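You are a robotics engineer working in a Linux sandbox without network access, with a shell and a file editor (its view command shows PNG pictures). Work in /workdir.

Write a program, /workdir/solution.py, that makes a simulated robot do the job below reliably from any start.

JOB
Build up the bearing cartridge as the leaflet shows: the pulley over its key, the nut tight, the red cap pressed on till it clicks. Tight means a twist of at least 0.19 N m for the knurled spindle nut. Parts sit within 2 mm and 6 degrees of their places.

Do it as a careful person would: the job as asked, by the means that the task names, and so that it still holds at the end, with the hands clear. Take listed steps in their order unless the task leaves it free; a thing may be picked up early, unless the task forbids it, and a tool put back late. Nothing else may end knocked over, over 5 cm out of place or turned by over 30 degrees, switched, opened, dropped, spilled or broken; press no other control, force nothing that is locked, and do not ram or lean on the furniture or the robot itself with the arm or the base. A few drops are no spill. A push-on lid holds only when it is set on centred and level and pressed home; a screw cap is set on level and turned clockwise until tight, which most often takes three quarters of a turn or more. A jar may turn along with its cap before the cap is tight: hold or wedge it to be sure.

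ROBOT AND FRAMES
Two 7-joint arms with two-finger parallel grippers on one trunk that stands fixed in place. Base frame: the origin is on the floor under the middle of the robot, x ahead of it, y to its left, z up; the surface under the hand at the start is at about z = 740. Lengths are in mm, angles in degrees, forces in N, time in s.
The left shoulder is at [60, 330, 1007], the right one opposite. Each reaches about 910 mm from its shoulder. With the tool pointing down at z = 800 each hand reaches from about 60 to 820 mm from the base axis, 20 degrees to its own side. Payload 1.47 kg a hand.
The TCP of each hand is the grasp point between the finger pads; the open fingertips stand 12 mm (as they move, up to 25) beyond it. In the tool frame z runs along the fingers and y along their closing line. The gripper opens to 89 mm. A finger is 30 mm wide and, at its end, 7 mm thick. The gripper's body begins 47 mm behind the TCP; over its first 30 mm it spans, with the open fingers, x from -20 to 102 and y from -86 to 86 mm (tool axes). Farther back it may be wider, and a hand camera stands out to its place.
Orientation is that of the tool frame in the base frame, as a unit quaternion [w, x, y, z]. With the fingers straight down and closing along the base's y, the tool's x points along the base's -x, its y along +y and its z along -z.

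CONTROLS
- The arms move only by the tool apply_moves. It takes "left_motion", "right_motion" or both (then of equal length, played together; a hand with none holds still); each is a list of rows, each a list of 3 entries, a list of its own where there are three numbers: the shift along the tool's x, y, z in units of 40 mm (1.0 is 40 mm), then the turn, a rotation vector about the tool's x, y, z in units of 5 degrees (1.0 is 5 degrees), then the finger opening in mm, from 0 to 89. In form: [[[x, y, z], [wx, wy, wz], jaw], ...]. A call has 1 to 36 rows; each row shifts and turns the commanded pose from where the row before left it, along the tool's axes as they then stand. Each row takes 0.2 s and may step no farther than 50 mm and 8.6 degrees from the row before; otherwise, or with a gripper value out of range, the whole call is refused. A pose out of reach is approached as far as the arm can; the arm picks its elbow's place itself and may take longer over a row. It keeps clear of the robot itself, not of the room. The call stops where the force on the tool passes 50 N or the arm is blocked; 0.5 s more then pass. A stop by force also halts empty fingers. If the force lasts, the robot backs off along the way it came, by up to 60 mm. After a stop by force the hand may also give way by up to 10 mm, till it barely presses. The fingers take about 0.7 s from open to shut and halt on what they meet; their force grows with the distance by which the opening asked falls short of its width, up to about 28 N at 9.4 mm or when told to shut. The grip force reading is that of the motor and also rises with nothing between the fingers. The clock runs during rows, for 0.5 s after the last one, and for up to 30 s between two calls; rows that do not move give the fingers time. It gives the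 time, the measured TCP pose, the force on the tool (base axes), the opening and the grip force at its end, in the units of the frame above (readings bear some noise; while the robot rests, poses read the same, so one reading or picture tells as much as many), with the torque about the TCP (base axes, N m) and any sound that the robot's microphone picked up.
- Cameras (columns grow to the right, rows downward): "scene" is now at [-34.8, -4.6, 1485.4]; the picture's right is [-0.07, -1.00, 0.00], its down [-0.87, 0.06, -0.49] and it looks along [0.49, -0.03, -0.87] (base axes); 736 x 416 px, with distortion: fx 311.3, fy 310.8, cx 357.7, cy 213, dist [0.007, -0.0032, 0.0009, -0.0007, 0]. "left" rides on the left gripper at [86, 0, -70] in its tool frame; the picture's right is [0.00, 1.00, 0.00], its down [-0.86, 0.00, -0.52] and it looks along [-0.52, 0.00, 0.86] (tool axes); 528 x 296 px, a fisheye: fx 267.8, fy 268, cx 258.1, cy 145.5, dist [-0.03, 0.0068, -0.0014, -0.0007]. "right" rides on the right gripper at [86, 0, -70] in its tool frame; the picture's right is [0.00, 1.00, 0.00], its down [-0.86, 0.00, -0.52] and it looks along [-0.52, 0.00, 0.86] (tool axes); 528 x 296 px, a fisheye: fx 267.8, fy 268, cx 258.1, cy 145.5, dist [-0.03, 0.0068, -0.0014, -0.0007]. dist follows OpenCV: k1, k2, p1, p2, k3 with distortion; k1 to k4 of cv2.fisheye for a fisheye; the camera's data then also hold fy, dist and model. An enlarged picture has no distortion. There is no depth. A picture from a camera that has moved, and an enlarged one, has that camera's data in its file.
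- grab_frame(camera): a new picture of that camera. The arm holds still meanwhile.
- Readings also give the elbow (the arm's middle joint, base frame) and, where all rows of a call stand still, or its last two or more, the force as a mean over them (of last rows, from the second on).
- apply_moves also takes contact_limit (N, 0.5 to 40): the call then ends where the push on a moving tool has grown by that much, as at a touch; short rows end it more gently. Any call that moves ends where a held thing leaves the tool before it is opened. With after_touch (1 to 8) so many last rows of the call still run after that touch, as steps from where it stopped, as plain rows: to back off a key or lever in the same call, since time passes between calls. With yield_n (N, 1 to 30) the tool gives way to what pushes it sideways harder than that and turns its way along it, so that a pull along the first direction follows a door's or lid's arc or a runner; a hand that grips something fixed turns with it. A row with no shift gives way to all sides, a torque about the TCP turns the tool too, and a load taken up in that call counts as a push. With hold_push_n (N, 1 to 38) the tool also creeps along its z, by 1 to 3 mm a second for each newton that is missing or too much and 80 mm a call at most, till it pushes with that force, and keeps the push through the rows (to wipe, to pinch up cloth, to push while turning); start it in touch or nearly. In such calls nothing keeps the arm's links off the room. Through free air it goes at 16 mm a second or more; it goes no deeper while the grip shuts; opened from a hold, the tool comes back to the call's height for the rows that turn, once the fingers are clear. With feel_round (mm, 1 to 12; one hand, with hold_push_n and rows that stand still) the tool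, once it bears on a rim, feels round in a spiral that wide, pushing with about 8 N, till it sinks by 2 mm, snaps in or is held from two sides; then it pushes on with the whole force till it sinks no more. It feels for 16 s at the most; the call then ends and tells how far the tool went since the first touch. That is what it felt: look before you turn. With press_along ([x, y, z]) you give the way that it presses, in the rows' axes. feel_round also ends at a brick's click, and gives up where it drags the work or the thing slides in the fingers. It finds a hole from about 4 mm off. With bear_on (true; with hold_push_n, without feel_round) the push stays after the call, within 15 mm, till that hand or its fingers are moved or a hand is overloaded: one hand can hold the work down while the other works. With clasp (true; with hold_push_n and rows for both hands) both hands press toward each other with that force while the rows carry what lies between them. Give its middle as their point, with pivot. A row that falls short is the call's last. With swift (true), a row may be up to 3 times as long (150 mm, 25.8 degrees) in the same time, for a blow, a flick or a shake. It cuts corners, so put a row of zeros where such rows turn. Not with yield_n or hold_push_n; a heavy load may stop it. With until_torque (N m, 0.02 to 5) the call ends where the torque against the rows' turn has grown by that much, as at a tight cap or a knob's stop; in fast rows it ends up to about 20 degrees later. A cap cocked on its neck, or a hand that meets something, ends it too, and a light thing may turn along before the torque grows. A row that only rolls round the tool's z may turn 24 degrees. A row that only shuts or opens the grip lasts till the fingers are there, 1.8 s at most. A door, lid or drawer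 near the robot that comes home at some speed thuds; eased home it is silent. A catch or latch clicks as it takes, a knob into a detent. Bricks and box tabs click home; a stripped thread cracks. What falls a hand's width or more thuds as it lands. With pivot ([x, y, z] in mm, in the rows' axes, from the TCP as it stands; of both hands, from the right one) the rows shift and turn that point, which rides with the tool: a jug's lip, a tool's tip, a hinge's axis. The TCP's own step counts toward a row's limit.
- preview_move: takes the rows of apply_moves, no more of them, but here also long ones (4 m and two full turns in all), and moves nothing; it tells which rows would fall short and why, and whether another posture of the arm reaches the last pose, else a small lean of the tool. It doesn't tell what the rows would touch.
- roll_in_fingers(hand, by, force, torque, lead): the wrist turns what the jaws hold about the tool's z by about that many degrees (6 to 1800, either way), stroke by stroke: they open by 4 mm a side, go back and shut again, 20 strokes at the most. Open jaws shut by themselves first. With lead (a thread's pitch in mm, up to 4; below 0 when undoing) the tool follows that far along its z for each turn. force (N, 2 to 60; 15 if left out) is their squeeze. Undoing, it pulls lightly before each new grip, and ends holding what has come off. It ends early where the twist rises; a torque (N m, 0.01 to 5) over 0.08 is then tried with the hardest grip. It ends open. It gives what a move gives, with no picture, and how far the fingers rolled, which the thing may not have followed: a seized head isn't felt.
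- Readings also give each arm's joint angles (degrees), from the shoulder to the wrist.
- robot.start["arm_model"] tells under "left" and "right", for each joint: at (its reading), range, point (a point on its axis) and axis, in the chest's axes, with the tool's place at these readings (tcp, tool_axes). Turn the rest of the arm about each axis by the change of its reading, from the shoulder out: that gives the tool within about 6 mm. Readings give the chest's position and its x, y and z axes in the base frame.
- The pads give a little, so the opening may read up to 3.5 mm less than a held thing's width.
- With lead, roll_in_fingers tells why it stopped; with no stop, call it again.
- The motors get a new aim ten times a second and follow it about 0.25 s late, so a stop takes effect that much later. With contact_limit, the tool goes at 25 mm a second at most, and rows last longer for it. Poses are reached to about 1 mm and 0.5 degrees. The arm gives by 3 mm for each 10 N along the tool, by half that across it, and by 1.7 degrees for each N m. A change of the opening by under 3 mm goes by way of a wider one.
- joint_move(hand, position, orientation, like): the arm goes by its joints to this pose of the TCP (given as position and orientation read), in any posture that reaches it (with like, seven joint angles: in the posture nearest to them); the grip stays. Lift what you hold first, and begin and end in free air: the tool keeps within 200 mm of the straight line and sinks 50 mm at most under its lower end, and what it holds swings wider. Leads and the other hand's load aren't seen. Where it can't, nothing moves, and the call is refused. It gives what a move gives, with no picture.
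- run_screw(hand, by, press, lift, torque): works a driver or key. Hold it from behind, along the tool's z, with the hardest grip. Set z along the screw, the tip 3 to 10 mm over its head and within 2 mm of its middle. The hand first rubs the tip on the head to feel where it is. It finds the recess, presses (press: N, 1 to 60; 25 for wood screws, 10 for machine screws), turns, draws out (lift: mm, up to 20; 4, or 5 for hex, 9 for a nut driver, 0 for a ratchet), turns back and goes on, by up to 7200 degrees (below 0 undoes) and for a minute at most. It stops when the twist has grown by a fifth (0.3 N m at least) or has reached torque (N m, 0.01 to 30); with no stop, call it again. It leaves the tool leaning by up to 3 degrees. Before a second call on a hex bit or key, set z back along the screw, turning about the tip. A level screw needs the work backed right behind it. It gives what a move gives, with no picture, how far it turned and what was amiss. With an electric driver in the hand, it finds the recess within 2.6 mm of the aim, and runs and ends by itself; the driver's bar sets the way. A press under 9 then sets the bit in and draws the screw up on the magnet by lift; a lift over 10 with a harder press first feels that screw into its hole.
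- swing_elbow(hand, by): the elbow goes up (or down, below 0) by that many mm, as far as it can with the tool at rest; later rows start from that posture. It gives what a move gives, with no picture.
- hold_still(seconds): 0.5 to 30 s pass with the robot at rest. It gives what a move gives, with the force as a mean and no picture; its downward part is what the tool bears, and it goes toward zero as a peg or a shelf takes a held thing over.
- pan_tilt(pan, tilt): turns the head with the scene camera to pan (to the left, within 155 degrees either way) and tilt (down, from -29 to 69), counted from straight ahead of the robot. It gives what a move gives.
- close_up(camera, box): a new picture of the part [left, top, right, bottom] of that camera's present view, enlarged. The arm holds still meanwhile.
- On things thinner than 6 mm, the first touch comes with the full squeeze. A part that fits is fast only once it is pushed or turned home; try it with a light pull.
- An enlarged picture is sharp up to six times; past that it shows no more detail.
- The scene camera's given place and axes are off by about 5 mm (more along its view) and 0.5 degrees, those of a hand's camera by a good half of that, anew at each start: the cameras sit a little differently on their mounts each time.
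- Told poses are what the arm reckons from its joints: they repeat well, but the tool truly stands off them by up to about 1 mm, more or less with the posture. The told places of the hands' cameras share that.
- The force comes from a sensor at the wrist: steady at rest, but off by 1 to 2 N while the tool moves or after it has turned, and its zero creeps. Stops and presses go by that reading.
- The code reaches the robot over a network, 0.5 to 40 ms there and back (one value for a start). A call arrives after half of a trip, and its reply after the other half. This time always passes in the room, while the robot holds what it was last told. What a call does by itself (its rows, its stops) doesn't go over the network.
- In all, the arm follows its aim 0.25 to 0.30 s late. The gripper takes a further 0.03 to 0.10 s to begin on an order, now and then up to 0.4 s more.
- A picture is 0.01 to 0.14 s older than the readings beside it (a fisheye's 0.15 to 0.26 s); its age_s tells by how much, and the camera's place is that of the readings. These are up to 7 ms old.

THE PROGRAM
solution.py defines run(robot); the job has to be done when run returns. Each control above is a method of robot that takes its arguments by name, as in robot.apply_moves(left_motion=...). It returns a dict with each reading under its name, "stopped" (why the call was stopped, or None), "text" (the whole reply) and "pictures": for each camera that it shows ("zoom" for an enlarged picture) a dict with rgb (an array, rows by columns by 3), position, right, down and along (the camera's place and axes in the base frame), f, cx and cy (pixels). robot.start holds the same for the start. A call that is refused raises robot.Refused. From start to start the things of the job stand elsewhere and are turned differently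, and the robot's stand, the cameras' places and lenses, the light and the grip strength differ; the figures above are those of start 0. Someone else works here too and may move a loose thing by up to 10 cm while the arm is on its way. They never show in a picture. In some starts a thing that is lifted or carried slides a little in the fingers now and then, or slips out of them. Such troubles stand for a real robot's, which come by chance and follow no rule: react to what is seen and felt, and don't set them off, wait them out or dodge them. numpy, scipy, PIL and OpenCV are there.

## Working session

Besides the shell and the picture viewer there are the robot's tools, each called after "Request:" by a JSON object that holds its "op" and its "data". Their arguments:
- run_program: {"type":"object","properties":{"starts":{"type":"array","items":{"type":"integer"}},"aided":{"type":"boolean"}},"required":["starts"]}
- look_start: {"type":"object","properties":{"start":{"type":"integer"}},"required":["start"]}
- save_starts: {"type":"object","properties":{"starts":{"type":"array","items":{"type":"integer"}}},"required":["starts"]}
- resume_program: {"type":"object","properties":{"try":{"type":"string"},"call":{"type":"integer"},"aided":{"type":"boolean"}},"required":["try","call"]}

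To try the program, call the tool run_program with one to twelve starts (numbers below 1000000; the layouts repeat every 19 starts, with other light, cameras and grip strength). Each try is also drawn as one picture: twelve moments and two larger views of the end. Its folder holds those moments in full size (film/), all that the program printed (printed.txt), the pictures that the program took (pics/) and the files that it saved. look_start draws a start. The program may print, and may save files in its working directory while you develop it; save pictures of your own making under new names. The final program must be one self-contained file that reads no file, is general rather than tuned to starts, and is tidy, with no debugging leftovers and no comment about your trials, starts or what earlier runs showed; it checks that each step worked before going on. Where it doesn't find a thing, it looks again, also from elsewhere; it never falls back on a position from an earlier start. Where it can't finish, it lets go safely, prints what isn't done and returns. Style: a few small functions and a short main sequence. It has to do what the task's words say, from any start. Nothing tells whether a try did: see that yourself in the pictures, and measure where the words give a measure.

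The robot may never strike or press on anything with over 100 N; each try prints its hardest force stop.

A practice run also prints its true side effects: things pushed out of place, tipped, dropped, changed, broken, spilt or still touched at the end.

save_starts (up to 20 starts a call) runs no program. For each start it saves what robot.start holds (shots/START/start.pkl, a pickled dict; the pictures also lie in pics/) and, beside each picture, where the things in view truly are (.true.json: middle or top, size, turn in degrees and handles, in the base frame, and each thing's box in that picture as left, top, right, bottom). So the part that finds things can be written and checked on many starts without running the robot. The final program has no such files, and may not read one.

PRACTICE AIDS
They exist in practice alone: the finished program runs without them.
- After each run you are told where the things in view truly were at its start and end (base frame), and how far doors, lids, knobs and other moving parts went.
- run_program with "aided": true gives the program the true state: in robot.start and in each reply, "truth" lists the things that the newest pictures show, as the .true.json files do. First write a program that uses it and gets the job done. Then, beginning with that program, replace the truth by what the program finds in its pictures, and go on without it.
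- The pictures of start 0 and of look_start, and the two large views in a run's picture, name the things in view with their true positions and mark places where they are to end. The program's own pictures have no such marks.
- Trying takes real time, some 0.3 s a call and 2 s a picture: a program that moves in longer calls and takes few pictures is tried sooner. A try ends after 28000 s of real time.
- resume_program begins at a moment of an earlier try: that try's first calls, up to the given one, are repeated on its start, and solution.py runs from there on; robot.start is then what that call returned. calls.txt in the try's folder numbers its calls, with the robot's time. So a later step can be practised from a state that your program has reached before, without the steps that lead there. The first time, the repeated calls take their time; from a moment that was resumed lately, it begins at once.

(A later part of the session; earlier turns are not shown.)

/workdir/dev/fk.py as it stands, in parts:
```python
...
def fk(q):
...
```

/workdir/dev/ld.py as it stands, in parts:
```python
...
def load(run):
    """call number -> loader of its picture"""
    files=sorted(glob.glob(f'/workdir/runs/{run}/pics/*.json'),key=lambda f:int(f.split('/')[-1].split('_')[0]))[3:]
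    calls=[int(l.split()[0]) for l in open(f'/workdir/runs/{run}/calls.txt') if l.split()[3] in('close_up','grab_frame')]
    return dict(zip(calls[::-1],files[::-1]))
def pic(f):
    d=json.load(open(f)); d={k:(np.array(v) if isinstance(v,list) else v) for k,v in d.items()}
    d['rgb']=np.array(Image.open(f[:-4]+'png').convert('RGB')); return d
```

```bash
cd /workdir; sed -n 760,1100p dev/main.py; cat dev/dbg.py; cat dev/mk.py
```

```text
def tilt_for(goal):
    return SIDEWAYS if goal[2] < BENCH + DEEPEST_UPRIGHT else UPRIGHT


# ---------------------------------------------------------------- handling

def approach(grip, kind, place):
    """Brings the open hand from its rest to a place high over a part."""
    if grip.room < -10:
        raise Trouble(f"there is no room to grip the {kind.name}")
    arm = grip.arm
    arm.point, arm.opening = hold_point(kind, grip.tilt), kind.grip[0] + 14
    arm.reach_out(place, grip.yaw, grip.tilt)
    return arm


def inspect(cell, arm, kind, place):
    """Lowers the open hand to just over a part; gives its exact place and a picture of it."""
    for height, reach in ((90, 12), (kind.height - kind.grip[1] + 12, 5)):
        arm.go(place + height * UP)
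        arm.rest()
        pic = arm.look(place + circle(kind.radius + reach + 2, kind.height))
        place, _, fit = locate(pic, kind, place, (reach, reach, 0))
        if fit < 0.27:
            cell.doubts.append((kind, place))
            raise Trouble(f"the {kind.name} is not where it was seen")
    return place, pic


def check_held(arm, kind):
    if abs(arm.read("width") - kind.grip[0]) > 3:
        raise Trouble(f"the {kind.name} is not well in the fingers")


def grasp(arm, kind, place):
    arm.settle(place + (kind.height - kind.grip[1] + 10) * UP)
    touched = not arm.move(place, speed=20, contact_limit=5)
    if arm.place[2] > place[2] + 6:
        arm.fail(place, f"met something on its way down to the {kind.name}")
    arm.settle(place + UP if touched else place)
    arm.point = arm.rotation.inv().apply(place - arm.read("position")) * [1, 0, 1]
    arm.set_fingers(kind.grip[0] - 12)
    arm.origin = (place, arm.yaw, arm.tilt)
    check_held(arm, kind)


def let_go(arm):
    arm.set_fingers(min(arm.read("width") + 12, 89))


def set_down(arm, spot, yaw, tilt):
    if np.linalg.norm((arm.place - spot)[:2]) > 3 or arm.place[2] > BENCH + 30:
        arm.travel(spot, yaw, tilt)
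        arm.go(over(spot, 30))
    arm.move(over(spot, -6), speed=12, contact_limit=4)
    let_go(arm)


def stand_up(cell, kind, place, axis, goal):
    """Grips a fallen part across its axis, and sets it upright with a quarter turn of the hand.

    Where there is no room for that, the part is only laid down in a better place.
    """
    lying = kind._replace(height=2 * kind.radius, grip=(kind.grip[0], max(kind.radius - 12, 1)))

    def along_axis(arm, yaw, end_yaw):
        return abs(wrapped(2 * (yaw - axis))) <= 6 and abs(end_yaw - arm.bearing(place)) > 60

    ways = [(BACKWARD, SIDEWAYS, along_axis), (SIDEWAYS, BACKWARD, along_axis)]
    grip, spot = plan_detour(cell, lying, place, goal, ways)
    if grip.room < 2:
        grip, spot = plan_detour(cell, lying, place, goal, [(tilt, tilt, along_axis) for tilt in (UPRIGHT, LEANING)])
    arm = approach(grip, lying, place)
    arm.go(place + 70 * UP)
    arm.rest()
    pic = arm.look(place + circle(kind.radius + 40, kind.radius))
    place = locate_fallen(pic, kind, place, 10, [axis])[0]
    grasp(arm, lying, place)
    arm.come_to_middle(arm.swing)
    if grip.end_tilt != grip.tilt:
        arm.point += attitude(0, grip.tilt).inv().apply(kind.radius * UP)
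        arm.point -= attitude(0, grip.end_tilt).inv().apply(kind.height / 2 * UP)
    arm.reach_out(spot, grip.end_yaw, grip.end_tilt)
    set_down(arm, spot, grip.end_yaw, grip.end_tilt)


def hand_over(giver, taker, kind):
    """Passes a part between level hands, fingertips to fingertips, so that its other end is held."""
    meeting = over([420, 0], 290)
    yaws = {arm: -90 * np.sign(arm.shoulder[1]) for arm in (giver, taker)}
    ahead = heading(yaws[giver])
    try:
        for arm, yaw in yaws.items():
            arm.travel(meeting - 260 * heading(yaw), yaw, UPRIGHT, 290)
            arm.go(meeting - 30 * heading(yaw), yaw, LEVEL)
        place = giver.place - kind.height * ahead + taker.foot - giver.foot
        taker.settle(place + 20 * ahead)
        taker.move(place, speed=10, contact_limit=4)
        taker.set_fingers(kind.grip[0] - 12)
        check_held(taker, kind)
        let_go(giver)
    finally:
        for arm, yaw in yaws.items():
            arm.go(arm.place - 40 * heading(yaw))
            arm.go(meeting - 260 * heading(yaw), yaw, UPRIGHT)


def turn_over(cell, kind, place):
    """Sets a part that stands upside down the right way up, on a free spot."""
    upturned = UPTURNED[kind]
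    giver = approach(plan_grip(cell, upturned, place, place, UPRIGHT), upturned, place)
    taker, = set(cell.arms) - {giver}
    spots = cell.free_spots(kind, over([420, taker.shoulder[1] / 2], 0))[:8]
    grip, spot = max(((plan_grip(cell, kind, spot, spot, UPRIGHT, allowed=lambda arm, *_: arm is taker), spot)
                      for spot in spots + [place]), key=lambda option: option[0].room)
    taker.point = hold_point(kind._replace(grip=(kind.grip[0], kind.height - upturned.grip[1] + 1)), UPRIGHT)
    taker.opening, taker.origin = kind.grip[0] + 14, (spot, grip.yaw, UPRIGHT)
    grasp(giver, upturned, inspect(cell, giver, upturned, place)[0])
    giver.come_to_middle(giver.swing)
    hand_over(giver, taker, kind)
    giver.park()
    set_down(taker, *taker.origin)


def pick_up(cell, kind, places, goal):
    """Grips the handiest part of this kind, after moving it out of a tight spot if need be."""
    tilt = tilt_for(goal)
    grip, place = max(((plan_grip(cell, kind, place, goal, tilt), place) for place in places), key=lambda o: o[0].room)
    if grip.room < ENOUGH_ROOM:
        first, spot = plan_detour(cell, kind, place, goal, [(UPRIGHT,), (LEANING,), (SIDEWAYS,)])
        if first.room > grip.room + 3:
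            arm = approach(first, kind, place)
            grasp(arm, kind, inspect(cell, arm, kind, place)[0])
            set_down(arm, spot, first.end_yaw, first.end_tilt)
            arm.park()
            place[:] = spot
            grip = plan_grip(cell, kind, place, goal, tilt)
    arm = approach(grip, kind, place)
    exact, pic = inspect(cell, arm, kind, place)
    if upside_down(pic, kind, exact):
        arm.park()
        turn_over(cell, kind, place)
        raise Trouble(f"the {kind.name} lay upside down")
    if kind is PULLEY:
        turn = cell.key - keyway_direction(pic, exact)
        grip = plan_grip(cell, kind, place, goal, tilt,
                         allowed=lambda other, yaw, end_yaw: other is arm and abs(wrapped(yaw + turn - end_yaw)) <= 3)
        arm.travel(exact, grip.yaw, tilt)
        exact, _ = inspect(cell, arm, kind, exact)
    grasp(arm, kind, exact)
    return grip


def line_up(cell, grip, kind):
    """Measures the held part beside the spindle's tip, then holds it just over the tip."""
    arm, yaw = grip.arm, grip.end_yaw
    arm.travel(arm.foot - (kind.radius + 0.6 * kind.height + 25) * heading(yaw), yaw, grip.tilt)
    arm.rest()
    check_held(arm, kind)
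    pic = arm.look(arm.place + circle(kind.radius + 9, kind.height))
    unmoved = locate(pic, kind, arm.place, (0.7, 0.7, 0))
    slid = locate(pic, kind, arm.place - 2 * UP, (6, 6, 6), hinge=arm.rotation.apply([0, 1, 0]))
    place, lean, fit = slid if slid[2] > unmoved[2] + 0.06 else unmoved
    if fit < 0.25 or abs(lean) > 9:
        raise Trouble(f"the {kind.name} has slid in the fingers")
    arm.point = arm.rotation.inv().apply(place - arm.read("position"))
    if kind is PULLEY:
        yaw += wrapped(cell.key - keyway_direction(pic, place))
    axis = cell.find_axis(arm)
    arm.go(over(axis), yaw, arm.tilt - lean * (1 if abs(lean) > 3 else 0.5))
    arm.settle(over(axis, TIP.height + 4))
    return axis


def lower(arm, goal, force, speed):
    """Lowers the held part toward the goal till it meets something, giving way to side forces."""
    at_rest = arm.read("wrist_force")
    for _ in range(12):
        give = (arm.read("wrist_force") - at_rest) * 0.3
        height = max(arm.place[2] - 20, goal[2])
        if not arm.move(over(goal + give, height - BENCH), speed=speed, contact_limit=force) or height == goal[2]:
            return


def slide_on(arm, kind, goal, slack=4):
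    """Lowers the held part to within slack of the goal, easing it aside or round wherever it catches."""
    aim, yaw = goal, arm.yaw
    turns = cycle([2, -2, 4, -4, 6, -6])
    for attempt in range(1, 13):
        for force, speed in ((8, 15), (14, 5)):
            lower(arm, aim - 1.5 * UP, force, speed)
            check_held(arm, kind)
            if arm.place[2] < goal[2] + slack:
                return
        if kind is PULLEY and arm.place[2] < goal[2] + 20:
            arm.go(arm.place + 2 * UP, yaw + next(turns))
        else:
            aim = goal + 0.65 * np.sqrt(attempt) * heading(137.5 * attempt)
            arm.go(over(aim, arm.place[2] - BENCH + 2.5))
    raise Trouble(f"the {kind.name} catches on the spindle")


def screw_on(arm, kind, goal):
    """Sets the nut on the thread and turns it down till it is tight."""
    slide_on(arm, kind, goal, slack=13)
    arm.opening = kind.grip[0] + 20
    for _ in range(4):
        wrist = arm.read("joint angles")[6]
        arm.call("roll_in_fingers", hand=arm.side, by=1800, lead=1.5, torque=0.3)
        arm.yaw += (arm.read("joint angles")[6] - wrist) * np.sign(arm.shoulder[1])
        if "twist" in (arm.reply["stopped"] or ""):
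            return
    raise Trouble(f"the {kind.name} does not get tight")


def press_on(arm, kind, goal):
    """Sets the cap on the tip and presses it till it clicks."""
    slide_on(arm, kind, goal, slack=5)
    arm.move(over(arm.place, goal[2] - BENCH - 14), speed=5, contact_limit=35)


def mount(cell, kind, seat, stuck):
    """One go at a step; tells whether the part was felt to reach its seat (the nut tight, the cap clicked).

    stuck is the part's place if it is on the spindle already.
    """
    goal = cell.foot + seat * UP
    cell.survey([loose for loose, _ in STEPS[len(cell.mounted) + (stuck is not None):]])
    if stuck is not None:
        grip = pick_up(cell, kind, [stuck], goal)
        grip.arm.go(grip.arm.place, grip.end_yaw)
        axis = over(grip.arm.place, 0)
    elif places := [place for other, place in cell.parts if other is kind]:
        grip = pick_up(cell, kind, places, goal)
        axis = line_up(cell, grip, kind)
    else:
        place, axis = cell.find_fallen(kind)
        if axis is None:
            turn_over(cell, kind, place)
        else:
            stand_up(cell, kind, place, axis, goal)
        return False
    {NUT: screw_on, CAP: press_on}.get(kind, slide_on)(grip.arm, kind, axis + seat * UP)
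    let_go(grip.arm)
    return kind is not CAP or any(arm.heard_snap for arm in cell.arms)


def free_hands(cell):
    """Empties and raises the hands. A part still held stays on the spindle, or goes back where it was."""
    for arm in cell.arms:
        if arm.parked:
            continue
        arm.rest()
        if arm.read("width") > arm.opening + 3:
            if np.linalg.norm((arm.place - arm.foot)[:2]) < 10 and arm.place[2] < BENCH + TIP.height - 5:
                let_go(arm)
            else:
                set_down(arm, *arm.origin)
        arm.rise()
        arm.point = np.zeros(3)


def check(cell, kind, seat):
    free_hands(cell)
    return cell.find_on_spindle(kind, seat)


def persist(action, *arguments):
    """Tries an action up to three times."""
    for _ in range(2):
        try:
            return action(*arguments)
        except Trouble as trouble:
            print(f"Trying again: {trouble}.")
    return action(*arguments)


def do_step(cell, kind, seat):
    """Works at a step till its part is felt or seen to be on its seat, and is not seen above it."""
    place = None
    for _ in range(12):
        try:
            felt = mount(cell, kind, seat, place)
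        except Trouble as trouble:
            print(f"With the {kind.name}: {trouble}.")
            felt = False
        place = persist(check, cell, kind, seat)
        seen = place is not None and place[2] < cell.foot[2] + seat + 7
        if (felt and (seen or place is None)) or (seen and kind not in (NUT, CAP)):
            cell.mounted.append((kind, seat))
            return
    raise Trouble(f"the {kind.name} would not go on")


def run(robot):
    cell = Cell(robot)
    try:
        persist(cell.find_spindle)
        for kind, seat in STEPS:
            do_step(cell, kind, seat)
        print("The cartridge is built.")
    except Trouble as trouble:
        print(f"Not done, as {trouble}:", ", ".join(kind.name for kind, _ in STEPS[len(cell.mounted):]))
        with suppress(Trouble):
            free_hands(cell)
            cell.park()


# ======================= debug tail
_STATES = {}; _TR = []
import zlib as _zl, pickle as _pk, time as _tm, traceback as _tb, base64 as _b64
np.set_printoptions(precision=1, suppress=True, linewidth=220)
_LOG = open('log.txt', 'w')
def _log(*a): print(*a, file=_LOG, flush=True)
def _s(v):
    if isinstance(v, Kind): return v.name
    if isinstance(v, Arm): return v.side
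    if isinstance(v, dict): return 'pic' if 'rgb' in v else 'dict'
    if isinstance(v, (float, np.floating)): return f'{v:.2f}'
    if isinstance(v, list) and v and isinstance(v[0], tuple) and isinstance(v[0][0], Kind): return f'{v[0][0].name} {v[0][1]}'
    if isinstance(v, (tuple, list)): return '(' + ' '.join(_s(x) for x in v[:16]) + ')'
    if isinstance(v, np.ndarray): return str(v) if v.size < 8 else 'arr'
    if isinstance(v, Cell): return ''
    return str(v)
class _Spy:
    def __init__(s, r): s._r = r; s.start = r.start; s.Refused = r.Refused; s.n = 0; s.npic = 0; s.seen = {}
    def __getattr__(s, name):
        f = getattr(s._r, name)
        def call(**kw):
            s.n += 1
            side = kw.get('hand') or ('left' if 'left_motion' in kw else 'right' if 'right_motion' in kw else None)
            o = {k: (len(v) if 'motion' in k else v) for k, v in kw.items() if k not in ('hand', 'orientation', 'like', 'box', 'position')}
            try: r = f(**kw)
            except s._r.Refused as e:
                _log(f'  #{s.n} {name} {o} REFUSED {e}'); raise
            t = f"  #{s.n} {name[:10]} {' '.join(f'{k[:7]}={v}' for k, v in o.items())} t={r.get('time', 0):.0f}"
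            if side and side + '_position' in r:
                g = lambda k: np.array(r[side + '_' + k])
                t += f" p{g('position')} F{g('wrist_force')} w{g('width')} g{g('grip_force')}"
                if name != 'apply_moves' or len(kw[side + '_motion']) > 8: t += f" q{g('joint angles').round().astype(int)}"
            if r.get('stopped'): t += ' STOP ' + str(r['stopped']).split('):')[-1].split(';')[0].replace('the force on the tool changed by as much as was asked','touch')
            for l in r['text'].splitlines():
                if 'heard' in l or (name in ('roll_in_fingers', 'preview_move') or 'hold_push_n' in kw or 'until_torque' in kw) and not l.startswith(('left', 'right', 'chest', 'head', 'time', 'truth')) or 'until_torque' in kw and l.startswith(side + '_wrist_t'): t += ' | ' + l[:400]
            if name != 'close_up': _log(t)
            else: s.npic += 1
            if name == 'close_up':
                for th in (r.get('truth') or []):
                    key = (th['name'], tuple(th['centre']), th.get('tilt'))
                    if key not in s.seen: s.seen[key] = 1; _log('      truth', th['name'], th['centre'], th.get('yaw'), th.get('tilt'))
            return r
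        return call
def _wrap(owner, name, before=False):
    f = owner[name] if isinstance(owner, dict) else getattr(owner, name)
    def g(*a, **k):
        if before: _log('==', name, _s(a), _s(list(k.values())), f'real {_tm.time() - _T0:.0f}')
        try: r = f(*a, **k)
        except Trouble as e:
            _log('!!', name, 'TROUBLE', e)
            if name == 'mount' and ('RESUME' in globals() or 'tight' in str(e)):
                _TR.append(a[1].name)
                if _TR.count(a[1].name) > (1 if 'tight' in str(e) else 4): raise RuntimeError('give up')
            raise
        if not before or r is not None: _log('   >', name, _s(a), '->', _s(r))
        return r
    owner.__setitem__(name, g) if isinstance(owner, dict) else setattr(owner, name, g)
for _n in 'locate locate_fallen key_direction keyway_direction plan_detour'.split():
    if _n in globals(): _wrap(globals(), _n)
for _n in 'calibrate approach grasp line_up set_down slide_on screw_on press_on mount stand_up turn_over hand_over'.split():
    if _n in globals(): _wrap(globals(), _n, True)
for _n in 'find_on_spindle look_from_side find_fallen'.split():
    if hasattr(Cell, _n): _wrap(Cell, _n)
_T0 = _tm.time()
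_find = find_parts
def find_parts(pics, kinds):
    r = _find(pics, kinds)
    _log('   finds', ' '.join(f"{k.name.replace(' ', '_')}:{v:.2f}@{p[0]:.0f},{p[1]:.0f}" for v, k, p in r))
    return r
_survey = Cell.survey
def _sv(c, wanted):
    thin = lambda p: {**p, 'rgb': np.zeros(p['rgb'].shape[:2] + (0,), np.uint8)}
    _STATES[c.robot.n] = _pk.dumps(({**{k: v for k, v in vars(c).items() if k not in ('robot', 'arms', 'parts', 'clutter', 'doubts')}, 'mounted': len(c.mounted), 'view': thin(c.view), 'clutter_masks': c.clutter_masks[:1]}, [{**{k: v for k, v in vars(a).items() if k not in ('robot', 'reply')}, 'lens': thin(a.lens)} for a in c.arms]))
    _STATES[c.robot.n] = _zl.compress(_STATES[c.robot.n]); _pk.dump(_STATES, open('states.pkl', 'wb'))
    _log('== survey', len(wanted), 'after call', c.robot.n, [(a.foot, a.camera_error) for a in c.arms] if len(wanted) == 14 else '')
    return _survey(c, wanted)
Cell.survey = _sv
def build(cell, upto=14):
    try:
        for step in STEPS[len(cell.mounted):upto]: do_step(cell, *step)
    except Trouble as t: print('Not done', t)
_los = locate_on_spindle
def locate_on_spindle(pic, kind, foot, seat):
    r = _los(pic, kind, foot, seat)
    lo, hi = 0, 1
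    for _ in range(7):
        m = (lo + hi) / 2
        lo, hi = (m, hi) if _los(pic, kind._replace(least_fit=m), foot, seat) is not None else (lo, m)
    _log('   presence', kind.name, f'{lo:.2f} of {kind.least_fit}')
    return r
_run = run
def run(robot):
    robot = _Spy(robot)
    try:
        if 'RESUME' in globals():
            c, arms = _pk.loads(_zl.decompress(_b64.b64decode(STATE))); c['mounted'] = STEPS[:c['mounted']]
            robot.start = {**robot.start, **robot.hold_still(seconds=0.5), 'pictures': {a['side']: a['lens'] for a in arms}}
            cell = Cell(robot); vars(cell).update(c)
            for a, v in zip(cell.arms, arms): vars(a).update(v)
            RESUME(cell)
        else: _run(robot)
    except Exception:
        print(_tb.format_exc()[-200:]); _log(_tb.format_exc())
    _log('END real', _tm.time() - _T0)
"""mk.py [run folder, resume script]: builds ../solution.py with the debug tail"""
import sys, base64, pickle, numpy as np
s=open('/workdir/dev/main.py').read()+open('/workdir/dev/dbg.py').read()
if len(sys.argv)>2:   # mk.py RUN CALL script.py
    st=pickle.load(open(f'/workdir/runs/{sys.argv[1]}/states.pkl','rb'))[int(sys.argv[2])]
    s+=f'\nSTATE={base64.b64encode(st)!r}\n'+open(sys.argv[3]).read()
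elif len(sys.argv)>1: s+=open(sys.argv[1]).read()
open('/workdir/solution.py','w').write(s)

import dis,builtins,types
g={}; exec(compile(s.replace("open('log.txt', 'w')","None"),'s','exec'),g)
def walk(c):
    for i in dis.get_instructions(c):
        if i.opname=='LOAD_GLOBAL' and i.argval not in g and not hasattr(builtins,i.argval) and i.argval not in('STATE','RESUME'): print('UNDEFINED',i.argval,c.co_name)
    for k in c.co_consts:
        if isinstance(k,types.CodeType): walk(k)
walk(compile(s,'s','exec'))
```

```bash
cd /workdir; cat p.sh; cat show.sh; ls runs | tail -30; ./p.sh 025_start29 596 700 220
```

```text
#!/bin/bash
awk -v a=$2 -v b=$3 '/^  #/{n=substr($1,2)+0} n>=a&&n<=b' /workdir/runs/$1/log.txt | grep -v 'finds\|== survey' | sed 's/apply_move \(left_mo\|right_m\)=/m/; s/  */ /g; s/\[ /[/g; s/the commanded pose.*//; s/contact=/c/; s/ t=[0-9]*//; s/ g[0-9.]*\( \|$\)/ /' | cut -c1-${4:-170}; echo
#!/bin/bash
# digest of run logs: show.sh [-v] folders
cd /workdir/runs && python3 - "$@" <<'PY'
import re,sys,glob
V='-v' in sys.argv
nums=lambda l:[[float(x) for x in g.split()] for g in re.findall(r'\[([-\d. e+]*?)\]',l)]
for run in [r for a in sys.argv[1:] if a!='-v' for r in sorted(glob.glob(a))]:
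    out=[];cur='';odd=False;started=False;last=''
    L=open(run+'/log.txt').read().splitlines()
    for i,l in enumerate(L):
        if l.startswith('=='): last=l.split()[1]
        if l.startswith('== mount'):
            if odd or V: out.append(cur)
            cur='  '+re.search(r'\( (.*?) \d',l)[1].replace(' spacer','').split()[-1]; odd=False; started=True
        elif l.startswith('== survey'): cur+='#'+l.split()[5]
        elif l.startswith('== approach'): m=l.split('((')[1].split(); cur+=f' {m[1][0]}{m[3]}/{float(m[0]):.0f}'; odd|=float(m[0])<6
        elif l.startswith(('== set_down','== stand_up')): cur+=' '+last.upper(); odd=True
        elif '> look_from_side' in l: cur+=' SIDE'; odd|=not out
        elif not started: pass
        elif '> locate_fallen' in l: cur+=' fallen'+l.split('->')[1]
        elif '> locate (pic spindle tip' in l:
            a,b=nums(l); f=float(l.split()[-1][:-1]); bad=max(abs(b[0]-a[0]),abs(b[1]-a[1]))>1 or f<.3
            if V or bad: cur+=f' tip({b[0]-a[0]:.1f},{b[1]-a[1]:.1f};{f})'; odd|=bad
        elif '> locate' in l and 'pic spindle [' not in l:
            f=float(l.split()[-1][:-1]); lean=float(l.split()[-2]); a,b=nums(l)[0],nums(l)[-1]
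            if 'find_on' in ''.join(L[i+2:i+3]): continue
            if '(6 6 6)' in ''.join(L[i+1:i+2]): f0=f; continue
            if '(6 6 6)' in l:
                if f>f0+.06 or f<.3: cur+=f' SLID{f0}>{f}/{lean:.0f}°dz{b[2]-a[2]-2:.1f}'; odd=True
                continue
            scene='find_on' in ''.join(L[i+1:i+2]); bad=f<(.33 if scene else .3) or abs(lean)>3 or (last=='line_up' and not scene and max(abs(x-y) for x,y in zip(a,b))>3)
            if V or bad: cur+=f' {"s" if scene else "h" if last=="line_up" else "f"}{f}'+(f'/{lean:.0f}°dz{b[2]-a[2]:.1f}' if lean else ''); odd|=bad
        elif '> find_on_spindle' in l:
            e=None if 'None' in l else round(nums(l)[0][2]-740.2-float(l.split(')')[0].split()[-1]),1); cur+=f' seat{e}'; odd|=e is None or abs(e)>5
        elif l.startswith('!!') and not L[i-1].startswith('!!'): cur+=' !!'+l.split('TROUBLE')[1].split(':')[0]; odd=True
        elif l.startswith('  #'):
            n=l.split()[0]
            if 'STOP' in l: w=l.split('STOP ')[1].split('|')[0].strip()[:30]; odd|=w!='touch' and 'roll' not in l or cur.endswith('T'); cur+=' T' if w=='touch' else f' [{w}{n}]'
            if 'heard' in l: cur+=' <'+l.split('heard')[1][2:22]+n+'>'; odd|='click' not in l
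            if 'REFUSED' in l: cur+=l[:200]; odd=True
        elif l.startswith('END'): cur+=' '+l[:13]
    print(run); print('\n'.join([o for o in out if o]+[cur]))
PY
015_start2
015_start6
015_start8
016_start2
017_start2
018_start2
019_start2
020_start2
021_start2
022_start23
022_start26
022_start28
022_start30
022_start33
022_start36
022_start37
023_start30
024_start30
025_start20
025_start22
025_start24
025_start29
025_start31
025_start32
025_start35
025_start38
025_start40
025_start44
025_start46
025_start53
 #596 m1 p[490.4 -357.2 768.2] F[0. -0.1 0. ] w51.5 
 #597 m1 p[491.4 -357.2 768.2] F[0.1 -0.2 -0.1] w51.5 
 #598 m1 p[491.4 -357.2 768.1] F[0. -0.2 -0.2] w37.2 
== line_up ( (23.69 right -3.84 0 30.18 0) spindle nut) () real 1629
 #599 m7 p[492.4 -356.4 959.6] F[0.1 0. -0.2] w26.0 | heard: thud
 #600 m9 p[492.1 -356.4 959.5] F[0.2 0. -0.2] w25.5 q[-3 -6 0 125 0 62 1] STOP the held thing left the tool
!! line_up TROUBLE the part slipped out of the fingers
!! mount TROUBLE the part slipped out of the fingers
 #601 m1 p[492.1 -356.4 959.5] F[-0.1 -0.2 -0.1] w25.5 
 #602 m14 p[490.8 -79.3 965.4] F[0.2 0.2 -0.3] w25.5 q[15 6 16 111 -2 64 -32]
 #603 m1 p[490.6 -80.5 965.1] F[0.2 0.2 -0.1] w88.8 
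 #605 m4 p[419.6 -65.3 1019.7] F[-0.3 -0.1 -0.4] w88.8 
 #606 joint_move p[401. -329.3 1219.9] F[0.1 -0.1 -0.1] w88.8 q[-2 -19 2 93 1 106 -1]
 > locate (pic spindle [490.6 -80.2 739.7] (8 8 0)) -> ([490.4 -80.2 739.7] 0.00 0.51)
 > key_direction ((pic) [490.4 -80.2 739.7] arr arr) -> 180.00
 presence spindle nut 0.22 of 0.35
 > find_on_spindle ( spindle nut 144) -> None
== mount ( spindle nut 144 None) () real 1644
== approach ((23.68 right 8.97 0 30.18 0) spindle nut [535. -255. 740.]) () real 1652
 #611 m11 p[420.1 -66.3 1047.9] F[0.1 -0.2 -0.3] w52.1 q[13 -7 22 111 3 76 -2]
 #612 m8 p[536.2 -255.9 960.6] F[0. -0.1 0. ] w52.1 
 > approach ((23.68 right 8.97 0 30.18 0) spindle nut [535. -255. 740.]) -> right
 #613 m4 p[535.4 -253.7 858.1] F[0.5 -0.4 0.2] w52.1 
 #614 m1 p[535.1 -254. 858.1] F[0. -0.1 -0.3] w52.1 
 > locate (pic spindle nut [535. -255. 740.] (12 12 0)) -> ([535.4 -255.1 740. ] 0.00 0.44)
 #616 m3 p[534.8 -255. 792.9] F[0. 0. 0.1] w51.5 
 #617 m1 p[534.9 -255.1 793.2] F[0.1 0. -0.2] w52.1 
 > locate (pic spindle nut [535.4 -255.1 740. ] (5 5 0)) -> ([535.6 -254.8 740. ] 0.00 0.46)
 > locate (pic spindle nut [535.6 -254.8 740. ] (4 4 0)) -> ([535.6 -254.9 740. ] 0.00 0.47)
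 > locate (pic spindle nut [535.6 -254.8 740. ] (4 4 0)) -> ([535.6 -254.8 740. ] 0.00 0.46)
 #619 m6 p[534.9 -255.1 960.5] F[0.1 -0.1 -0.5] w52.1 
 #620 m8 p[420.5 -65.1 1047.5] F[0. 0. -0.1] w52.1 
 #621 joint_move p[400. -330.4 1220.4] F[0.2 -0.4 0.2] w52.1 q[-2 -19 1 94 1 105 0]
== turn_over ( spindle nut [535. -255. 740.]) () real 1674
== approach ((23.86 right 8.97 0 8.97 0) spindle nut [535. -255. 740.]) () real 1675
 #622 m11 p[417.9 -66. 1048.8] F[0.3 -0.2 -0.1] w52.1 q[14 -7 21 110 2 77 -2]
 #623 m8 p[535.6 -255.8 964. ] F[0.2 0.2 0.3] w52.1 
 > approach ((23.86 right 8.97 0 8.97 0) spindle nut [535. -255. 740.]) -> right
 #624 m4 p[534.7 -254.2 860.2] F[-0.2 -0.1 0.1] w51.5 
 #625 m1 p[534.7 -254.2 860.5] F[0.1 -0.2 -0.2] w52.1 
 > locate (pic spindle nut [535. -255. 740.] (12 12 0)) -> ([535.3 -255. 740. ] 0.00 0.48)
 #627 m3 p[535.1 -255.9 792.8] F[0.2 -0.1 0. ] w52.1 
 #628 m1 p[535.1 -255.8 792.7] F[0. -0.1 -0.4] w52.1 
 > locate (pic spindle nut [535.3 -255. 740. ] (5 5 0)) -> ([535.5 -255. 740. ] 0.00 0.47)
== grasp (right spindle nut [535.5 -255. 740. ]) () real 1709
 #630 m1 p[535.6 -255. 791.9] F[0.1 -0.2 -0.3] w52.1 
 #631 m1 p[535.8 -254.7 790.9] F[0.3 -0.2 -0.4] w52.1 
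 #632 m5 c5 p[535.5 -255.3 770.2] F[0.2 -0.2 -0.3] w51.5 
 #633 m1 p[535.7 -255.1 771.4] F[0. -0.2 0. ] w52.1 
 #634 m1 p[535.6 -255.2 771.3] F[-0.1 -0.4 -0.2] w37.5 
 #635 m7 p[534.8 -254.8 964.1] F[0.2 -0.4 -1.1] w37.5 
 #636 m8 p[420.1 -64.9 1050.1] F[-0.1 0.1 -1. ] w37.5 
== hand_over (right left spindle nut) () real 1721
 #637 m11 p[420.1 -260.8 1060.8] F[-0.1 0.4 -1.5] w37.5 q[12 -22 -1 123 0 79 -79]
 #638 m19 p[420.4 -60.4 1030.5] F[0.5 1.4 -1.5] w37.5 q[30 -4 -26 144 92 86 -140]
 #639 m19 p[419.6 260.8 1065. ] F[0.4 0.4 0.1] w52.1 q[19 -22 -7 122 -3 80 -77]
 #640 m19 p[419.2 191.7 1056.9] F[0.5 0. 0.1] w52.1 q[19 -24 -13 131 29 71 -93] STOP the arm was blocked (forearm on something outside)
 #641 m2 p[419.8 -100.8 1030.2] F[0.3 1.1 -1.4] w37.5 
 #642 m19 p[420.3 -260. 1061.5] F[-0.2 0. -1.2] w37.5 q[12 -22 -1 123 0 79 -79]
 #643 m2 p[418.8 231.8 1056.9] F[0.3 0.3 -0.1] w52.1 
 #644 m7 p[420.3 259.9 1065.4] F[0.5 0.3 0.2] w52.1 
!! hand_over TROUBLE the left arm met something
!! turn_over TROUBLE the left arm met something
!! mount TROUBLE the left arm met something
 #645 m1 p[420.3 259.9 1065.5] F[0.4 0.2 -0.1] w52.1 
 #646 m1 p[420.4 -260. 1061.6] F[0.1 0.3 -1.2] w37.5 
== set_down (right [535.5 -255. 740. ] 8.97 0.00) () real 1764
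 #647 m17 p[534.9 -255.9 963.6] F[0.1 -0.1 -0.9] w37.5 q[5 2 4 115 0 63 0]
 #648 m6 p[535.2 -254.4 800.9] F[0. -0.1 -1.1] w37.5 
 #649 m15 c4 p[536.3 -254.5 771.3] F[0.4 0.1 -0.3] w37.5 q[6 21 3 126 -2 34 2] STOP touch
 #650 m1 p[536.3 -254.5 771.3] F[0. 0.2 -0.2] w49.3 
 #651 m7 p[535.5 -255.3 963.3] F[0. 0. -0.2] w49.3 
 #652 m7 p[419.9 66.1 1020. ] F[0.4 0.5 0.2] w52.1 
 #653 joint_move p[399.8 329.9 1220.1] F[0.4 0.2 0. ] w52.1 q[2 -19 -2 94 0 105 0]
 #654 m7 p[490.5 -80.3 965.2] F[-0.2 0. -0.1] w49.3 
 #655 m1 p[490.4 -80.6 966.4] F[-0.1 0.1 -0.1] w88.8 
 #657 m3 p[419.9 -66.4 1019.3] F[0.4 0.4 -0.3] w88.8 
 #658 joint_move p[399.8 -330.2 1220.3] F[-0.4 -0.1 0.2] w88.8 q[2 -19 -1 94 0 105 0]
 > locate (pic spindle [490.6 -80.2 739.7] (8 8 0)) -> ([490.2 -80.2 739.7] 0.00 0.52)
 > key_direction ((pic) [490.2 -80.2 739.7] arr arr) -> 180.00
 presence spindle nut 0.21 of 0.35
 > find_on_spindle ( spindle nut 144) -> None
== mount ( spindle nut 144 None) () real 1797
== approach ((23.68 right 9.09 0 30.18 0) spindle nut [535. -254. 740.]) () real 1804
 #663 m11 p[418.9 -66.3 1046.6] F[0. 0. -0.1] w52.1 q[17 -6 18 110 2 76 -2]
 #664 m8 p[535. -255.1 961.1] F[0.1 0. -0.2] w52.1 
 > approach ((23.68 right 9.09 0 30.18 0) spindle nut [535. -254. 740.]) -> right
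 #665 m4 p[534.5 -254.1 858. ] F[0. 0.2 0.3] w52.1 
 #666 m1 p[534.5 -254.2 858.4] F[0.1 0.2 0. ] w52.1 
 > locate (pic spindle nut [535. -254. 740.] (12 12 0)) -> ([535.8 -254.5 740. ] 0.00 0.43)
 #668 m3 p[536.1 -253.7 793.2] F[0.3 0.2 0.5] w52.1 
 #669 m1 p[535.9 -253.7 793.3] F[0.1 0.3 0.2] w52.1 
 > locate (pic spindle nut [535.8 -254.5 740. ] (5 5 0)) -> ([536.1 -254.3 740. ] 0.00 0.46)
 > locate (pic spindle nut [536.1 -254.3 740. ] (4 4 0)) -> ([536. -254.3 740. ] 0.00 0.48)
 > locate (pic spindle nut [536.1 -254.3 740. ] (4 4 0)) -> ([536.1 -254.3 740. ] 0.00 0.46)
 #671 m6 p[536.2 -253.6 960. ] F[0.2 0.2 -0.3] w52.1 
 #672 m8 p[420.8 -66.3 1048.2] F[-0.1 0.2 -0.1] w52.1 
 #673 joint_move p[399.6 -329.8 1220.9] F[0.1 -0.2 0. ] w52.1 q[1 -19 -1 94 0 105 0]
== turn_over ( spindle nut [535. -254. 740.]) () real 1822
== approach ((23.86 right 9.09 0 9.09 0) spindle nut [535. -254. 740.]) () real 1823
 #674 m11 p[419.1 -66.6 1048.6] F[-0.3 0.1 -0.4] w52.1 q[16 -6 19 110 2 77 -2]
 #675 m8 p[535.5 -254.8 961.8] F[0.1 0.2 0.2] w52.1 
 > approach ((23.86 right 9.09 0 9.09 0) spindle nut [535. -254. 740.]) -> right
 #676 m4 p[535.3 -253.4 861.9] F[0.1 0.1 0.4] w52.1 
 #677 m1 p[535.1 -253.5 862. ] F[0.2 -0.1 0.1] w52.1 
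 > locate (pic spindle nut [535. -254. 740.] (12 12 0)) -> ([535.9 -254.5 740. ] 0.00 0.47)
 #679 m3 p[535.7 -254.9 792.3] F[0. 0. 0.1] w52.1 
 #680 m1 p[535.7 -254.8 792.7] F[0.2 0.1 0.2] w52.1 
 > locate (pic spindle nut [535.9 -254.5 740. ] (5 5 0)) -> ([536.2 -254.4 740. ] 0.00 0.46)
== grasp (right spindle nut [536.2 -254.4 740. ]) () real 1853
 #682 m1 p[535.7 -254.9 791.5] F[0. 0. 0.2] w52.1 
 #683 m6 c5 p[536.6 -254.6 770.7] F[0. 0.2 0. ] w52.1 
 #684 m1 p[536.8 -253.7 770.9] F[0.1 0. 0. ] w52.1 
 #685 m1 p[535.8 -254.7 770.7] F[-0.1 0. -0.1] w52.1 
 #686 m1 p[535.8 -254.4 771.9] F[0.2 0.3 0. ] w37.5 
 #687 m7 p[535.4 -254.3 956.3] F[-0.1 -0.2 0.2] w26.0 STOP the held thing left the tool
!! turn_over TROUBLE the part slipped out of the fingers
!! mount TROUBLE the part slipped out of the fingers
 #688 m1 p[535.5 -254.2 956.4] F[-0.2 0.4 0. ] w26.0 
 #689 m1 p[535. -254.4 963.1] F[0.1 0.1 0. ] w26.0 
 #690 m6 p[490.5 -80. 965.3] F[-0.1 -0.1 -0.4] w26.0 
 #691 m1 p[490.3 -79.8 965.3] F[0. 0.3 0.1] w88.8 
 #693 m4 p[420.2 -66.4 1020. ] F[0.4 0. -0.2] w88.8 
 #694 joint_move p[399.6 -330.1 1220.5] F[-0.1 0.5 0.4] w88.8 q[0 -19 0 94 0 105 0]
 > locate (pic spindle [490.6 -80.2 739.7] (8 8 0)) -> ([490.3 -79.8 739.7] 0.00 0.52)
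 > key_direction ((pic) [490.3 -79.8 739.7] arr arr) -> 180.00
 presence spindle nut 0.21 of 0.35
 > find_on_spindle ( spindle nut 144) -> None
== mount ( spindle nut 144 None) () real 1867
== approach ((23.68 right 9.89 0 30.18 0) spindle nut [536. -247. 740.]) () real 1873
 #699 m11 p[418.3 -65.4 1047.5] F[-0.1 -0.2 -0.2] w51.5 q[16 -7 19 111 3 76 -2]
 #700 m8 p[536.3 -248. 960.9] F[-0.3 0.1 0.3] w51.5 
 > approach ((23.68 right 9.89 0 30.18 0) spindle nut [536. -247. 740.]) -> right
```

```bash
cd /workdir; ls runs/025_start29 runs/025_start29/film | head -40; cat runs/025_start29/printed.txt | head -40; ls shots | head -30
```

```text
runs/025_start29:
calls.txt
film
film.png
log.txt
pics
printed.txt
solution.py
states.pkl

runs/025_start29/film:
00_0s.png
01_51s.png
02_98s.png
03_160s.png
04_224s.png
05_362s.png
06_503s.png
07_738s.png
08_870s.png
09_1083s.png
10_1269s.png
11_1577s.png
With the spindle nut: the part slipped out of the fingers.
With the spindle nut: the left arm met something.
With the spindle nut: the part slipped out of the fingers.
With the spindle nut: the left arm met something.
With the spindle nut: the left arm met something.
With the spindle nut: the left arm met something.
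With the spindle nut: the part slipped out of the fingers.
The cartridge is built.
0
1
10
11
12
13
14
15
16
17
18
2
3
4
5
6
7
8
9
```

View /workdir/runs/025_start29/film.png

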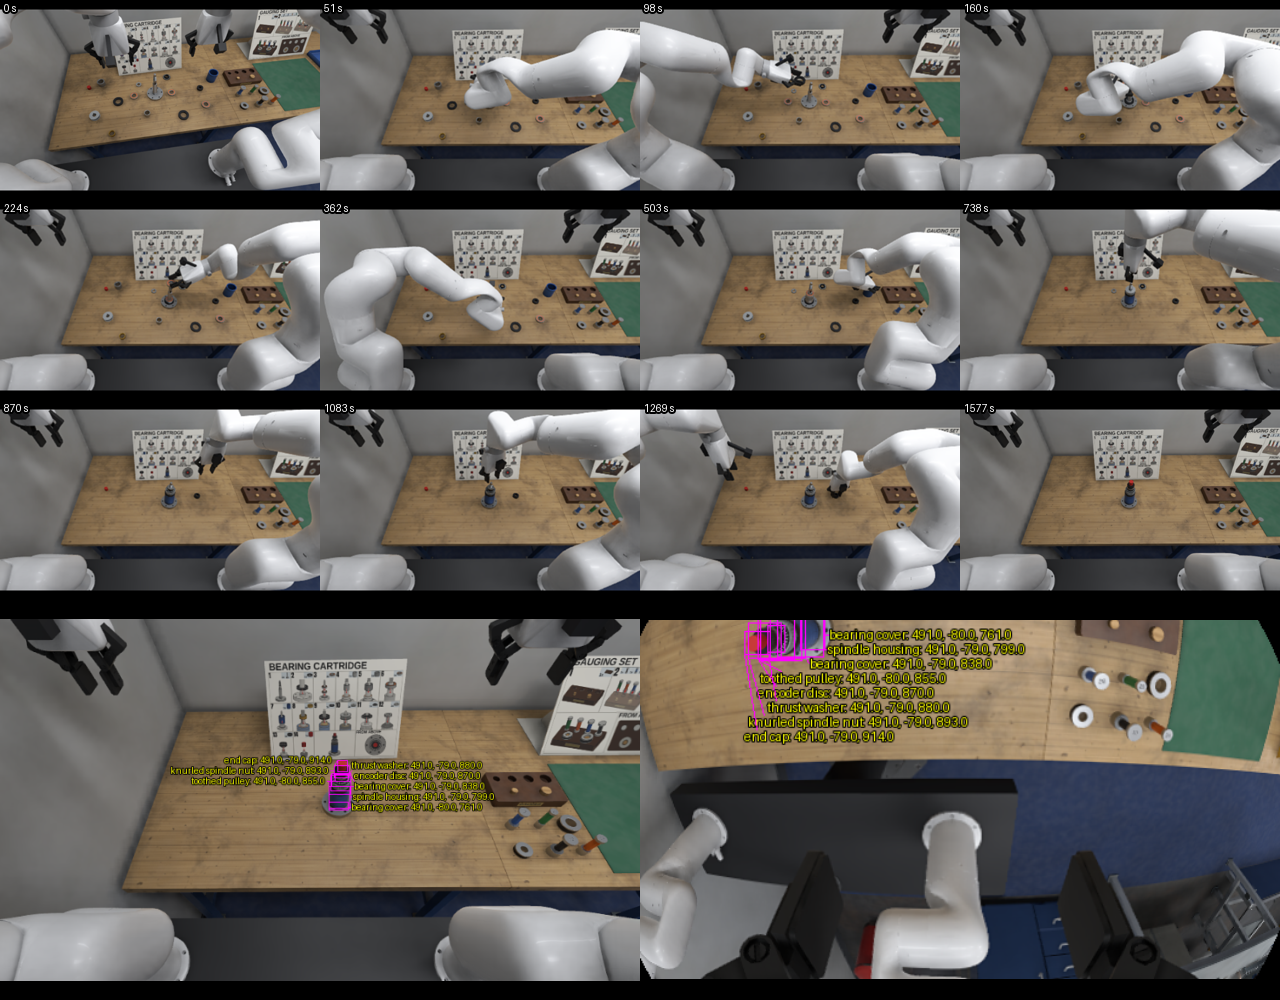

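```bash
cd /workdir; cat dev/fk.py; sed -n 636,645p runs/025_start29/calls.txt | cut -c1-300; cat dev/flip2.py; cat dev/topple.py
```

```text
"""batched kinematics"""
import numpy as np
AX=np.array([[0,0,-1],[0,1,0],[0,0,-1],[0,1,0],[0,0,-1],[0,1,0],[0,0,-1.]])
PT=np.array([[0,0,0],[0,0,0],[0,0,293],[52.5,0,293],[-25,0,635.5],[-25,0,635.5],[-101,0,732.6]])
TCP=np.array([-101,0,882.4]); TR=np.diag([-1,-1,1.])
from scipy.spatial.transform import Rotation as Rot
def fk(q):
    n=len(q); R=np.tile(np.eye(3),(n,1,1)); t=np.zeros((n,3)); A=[];P=[]
    for i in range(7):
        A.append(R@AX[i]); P.append(R@PT[i]+t)
        Ri=Rot.from_rotvec(np.outer(np.radians(q[:,i]),AX[i])).as_matrix()
        t=t+np.einsum('nij,nj->ni',R,PT[i]-Ri@PT[i]); R=R@Ri
    tcp=R@TCP+t; A=np.stack(A,1); P=np.stack(P,1)
    J=np.concatenate([np.cross(A,tcp[:,None]-P)/300,A],2).transpose(0,2,1)
    return tcp,R@TR,J,P,A
def att(y,t): return Rot.from_euler('ZXY',np.stack([y,np.full_like(y,180),t],1),degrees=True).as_matrix()
def step(q,pos,R):
    for it in range(3):
        p,Rc,J,P,A=fk(q)
        e=np.concatenate([(pos-p)/300,Rot.from_matrix(R@Rc.transpose(0,2,1)).as_rotvec()],1)
        q=q+np.degrees(np.einsum('nji,nj->ni',J,np.linalg.solve(J@J.transpose(0,2,1)+1e-4*np.eye(6),e[...,None])[...,0]))
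    return q,np.linalg.norm(fk(q)[0]-pos,axis=1)
def follow(way,q=None,n=16):
    """way: (N, legs, 5) of held point rel. to the shoulder; returns stats"""
    N=len(way); q=np.tile([0,-19,0,93.5,0,105.5,0.],(N,1)) if q is None else q; Q=[];E=[];Ps=[];As=[]
    for a,b in zip(way.transpose(1,0,2),way.transpose(1,0,2)[1:]):
        for s in np.arange(1,n+1)/n:
            p=a+(b-a)*s; R=att(p[:,3],p[:,4]); q,e=step(q,p[:,:3]-R@np.array([-15,0,22.]),R)
            f=fk(q); Q.append(q);E.append(e);Ps.append(f[3]);As.append(f[4])
    return np.stack(Q,1),np.stack(E,1),np.stack(Ps,1),np.stack(As,1)
636 893.2 s apply_moves
637 895.9 s apply_moves
638 900.3 s apply_moves
639 904.6 s apply_moves
640 909.0 s apply_moves
641 910.0 s apply_moves
642 914.3 s apply_moves
643 915.2 s apply_moves
644 917.2 s apply_moves
645 917.9 s apply_moves

def RESUME(cell):
    globals()['line_up'] = lambda cell, grip, kind: (_ for _ in ()).throw(Trouble('GOT'))
    for kind, seat in (STEPS[12], STEPS[13], STEPS[10]):
        _log('== TOPPLE', kind.name); _log('== TOPPLED')
        for _ in range(4):
            got = False
            try: mount(cell, kind, seat, None)
            except Trouble as t: print(kind.name, t); got = 'GOT' in str(t)
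            free_hands(cell); cell.park()
            if got: break

def topple(cell, kind, seat, allowed=lambda *a: True):
    _log('== TOPPLE', kind.name)
    cell.survey([k for k, _ in STEPS[len(cell.mounted):]])
    place = [p for k, p in cell.parts if k is kind][0]
    grip, spot = plan_detour(cell, kind, place, cell.foot + seat * UP, [(SIDEWAYS, BACKWARD, allowed), (BACKWARD, SIDEWAYS, allowed)])
    arm = approach(grip, kind, place)
    grasp(arm, kind, inspect(cell, arm, kind, place)[0])
    arm.come_to_middle(arm.swing)
    arm.point += attitude(0, grip.tilt).inv().apply(kind.height / 2 * UP)
    arm.point -= attitude(0, grip.end_tilt).inv().apply(kind.radius * UP)
    arm.reach_out(spot, grip.end_yaw, grip.end_tilt)
    set_down(arm, spot, grip.end_yaw, grip.end_tilt)
    free_hands(cell); cell.park()
    _log('== TOPPLED')

_su = stand_up
def stand_up(cell, kind, goal):
    _TR.append(kind.name + 's')
    if _TR.count(kind.name + 's') > 4: raise RuntimeError('give up')
    return _su(cell, kind, goal)

def RESUME(cell):
    kind, seat = STEPS[-1]
    for target in (-60, 80, 10, -110, 45):
        topple(cell, kind, seat, lambda arm, yaw, end_yaw: abs(end_yaw - target) < 20)
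        for _ in range(3):
            cell.survey([k for k, _ in STEPS[3:-1]])
            try: stand_up(cell, kind, cell.foot + seat * UP); ok = True
            except Trouble as t: print(t); ok = False
            free_hands(cell); cell.park(); _TR.clear()
            if ok: break
    cell.survey([k for k, _ in STEPS[3:]])
```

```bash
cd /workdir; cat dev/ld.py; grep -n "forearm" runs/*/log.txt | cut -c1-260; ls runs/025_start29/pics | head -12; ls shots/10 shots/10/pics; python3 -c "
import json
d=json.load(open('shots/10/pics/000_scene.true.json'))
print(type(d)); 
for t in (d if isinstance(d,list) else d['things']): print(t['name'],t.get('centre'),t.get('size'))
"
```

```text
import json, glob, numpy as np
from PIL import Image
def load(run):
    """call number -> loader of its picture"""
    files=sorted(glob.glob(f'/workdir/runs/{run}/pics/*.json'),key=lambda f:int(f.split('/')[-1].split('_')[0]))[3:]
    calls=[int(l.split()[0]) for l in open(f'/workdir/runs/{run}/calls.txt') if l.split()[3] in('close_up','grab_frame')]
    return dict(zip(calls[::-1],files[::-1]))
def pic(f):
    d=json.load(open(f)); d={k:(np.array(v) if isinstance(v,list) else v) for k,v in d.items()}
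    d['rgb']=np.array(Image.open(f[:-4]+'png').convert('RGB')); return d
runs/012_start8/log.txt:401:  #298 apply_move right_m=3 t=407 p[376.5 282.9 825.8] F[-2.3  0.2 -1.7] w60.5 g0.1 STOP  the arm was blocked (forearm on something outside)
runs/012_start8/log.txt:402:!! mount TROUBLE the right arm stopped: stopped in row 3 (right hand): the arm was blocked (forearm on something outside); the commanded pose is now the measured one
runs/025_start29/log.txt:807:  #640 apply_move left_mo=19 t=909 p[ 419.2  191.7 1056.9] F[0.5 0.  0.1] w52.1 g0.1 q[ 19 -24 -13 131  29  71 -93] STOP  the arm was blocked (forearm on something outside)
runs/025_start29/log.txt:922:  #728 apply_move left_mo=19 t=1055 p[ 419.5  187.8 1056.8] F[ 0.   0.6 -0.4] w52.1 g0.1 q[ 18 -23 -13 131  30  72 -94] STOP  the arm was blocked (forearm on something outside)
runs/025_start29/log.txt:990:  #781 apply_move left_mo=19 t=1153 p[ 419.3  192.3 1056.5] F[ 0.1  0.5 -0.2] w52.1 g0.1 q[ 17 -24 -12 131  30  72 -94] STOP  the arm was blocked (forearm on something outside)
runs/025_start29/log.txt:1056:  #832 apply_move left_mo=19 t=1249 p[ 421.2  187.4 1058.8] F[ 0.   1.1 -0.4] w52.1 g0.1 q[ 17 -23 -13 131  32  71 -95] STOP  the arm was blocked (forearm on something outside)
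000_left.json
000_left.png
000_right.json
000_right.png
000_scene.json
000_scene.png
006_scene.json
006_scene.png
007_zoom.json
007_zoom.png
008_zoom.json
008_zoom.png
shots/10:
pics
start.pkl

shots/10/pics:
000_left.json
000_left.png
000_left.true.json
000_right.json
000_right.png
000_right.true.json
000_scene.json
000_scene.png
000_scene.true.json
<class 'dict'>
bearing cover [468.0, 140.0, 745.0] [58.0, 58.0, 10.0]
ball bearing [493.0, 46.0, 746.0] [47.0, 47.0, 12.0]
ball bearing [485.0, -179.0, 746.0] [47.0, 47.0, 12.0]
narrow spacer [357.0, -18.0, 755.0] [32.0, 32.0, 30.0]
wide spacer [615.0, 240.0, 755.0] [46.0, 46.0, 30.0]
ball bearing [374.0, -356.0, 746.0] [47.0, 47.0, 12.0]
spindle housing [556.0, -449.0, 773.0] [58.0, 58.0, 67.0]
brass distance ring [274.0, 172.0, 747.0] [32.0, 32.0, 14.0]
bearing cover [327.0, -214.0, 745.0] [58.0, 58.0, 10.0]
toothed pulley [391.0, 266.0, 749.0] [52.0, 52.0, 18.0]
encoder disc [616.0, -174.0, 746.0] [50.0, 50.0, 12.0]
thrust washer [578.0, 12.0, 744.0] [34.0, 34.0, 8.0]
knurled spindle nut [491.0, -357.0, 749.0] [38.0, 38.0, 17.0]
end cap [592.0, 314.0, 750.0] [22.0, 22.0, 20.0]
upright spindle [491.0, -80.0, 828.0] [96.0, 96.0, 176.0]
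leaflet [772.0, -76.0, 873.0] [420.0, 193.0, 265.0]
```

```bash
cd /workdir/dev; cat > t31.py <<'E'
import numpy as np, glob
from ld import *
from fk import *
from PIL import Image
np.set_printoptions(precision=0,suppress=True)
q=np.array([[19,-24,-13,131,29,71,-93.]])
t,R,J,P,A=fk(q); print(t+[60,330,1007]); print(P[0]+[60,330,1007])
import pickle
s=pickle.load(open('/workdir/shots/10/start.pkl','rb'))
print(s['arm_model']['left'])
p=pic('/workdir/runs/025_start29/pics/006_scene.json')
print({k:v for k,v in p.items() if k!='rgb'})
Image.fromarray(p['rgb']).resize((1472,832)).save('/tmp/a.png')
E
python3 t31.py
```

```text
[[ 417.  188. 1056.]]
[[  60.  330. 1007.]
 [  60.  330. 1007.]
 [ -53.  369. 1275.]
 [  -5.  365. 1295.]
 [ 342.  319. 1266.]
 [ 342.  319. 1266.]
 [ 418.  269. 1182.]]
{'at': [40.14, -11.23, -13.01, 118.79, -2.58, 72.19, -151.79], 'range': [[-175.0, 175.0], [-116.0, 118.0], [-175.0, 175.0], [-3.0, 181.0], [-175.0, 175.0], [-95.0, 178.0], [-175.0, 175.0]], 'point': [[60.0, 330.0, 0.0], [60.0, 330.0, 0.0], [16.4, 366.8, 287.4], [62.3, 343.5, 297.4], [372.3, 181.4, 266.2], [372.3, 181.4, 266.2], [439.3, 145.5, 169.2]], 'axis': [[0.0, 0.0, -1.0], [0.6447, 0.7645, 0.0], [0.1489, -0.1256, -0.9809], [0.4593, 0.8872, -0.0438], [-0.8392, 0.4496, 0.306], [0.472, 0.8816, -0.001], [0.0005, 0.0008, 1.0]], 'slides': [False, False, False, False, False, False, False], 'tcp': [439.2, 145.4, 19.4], 'tool_axes': [[-1.0, -0.0008, 0.0006], [-0.0008, 1.0, -0.0008], [-0.0005, -0.0008, -1.0]]}
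{'position': array([ -28.,    0., 1493.]), 'right': array([ 0., -1.,  0.]), 'down': array([-1., -0., -1.]), 'along': array([ 1.,  0., -1.]), 'f': 347.9, 'cx': 357.7, 'cy': 213.0, 'fy': 347.3, 'dist': array([ 0., -0.,  0., -0.,  0.]), 'model': 'radial', 'age_s': 0.078}
```

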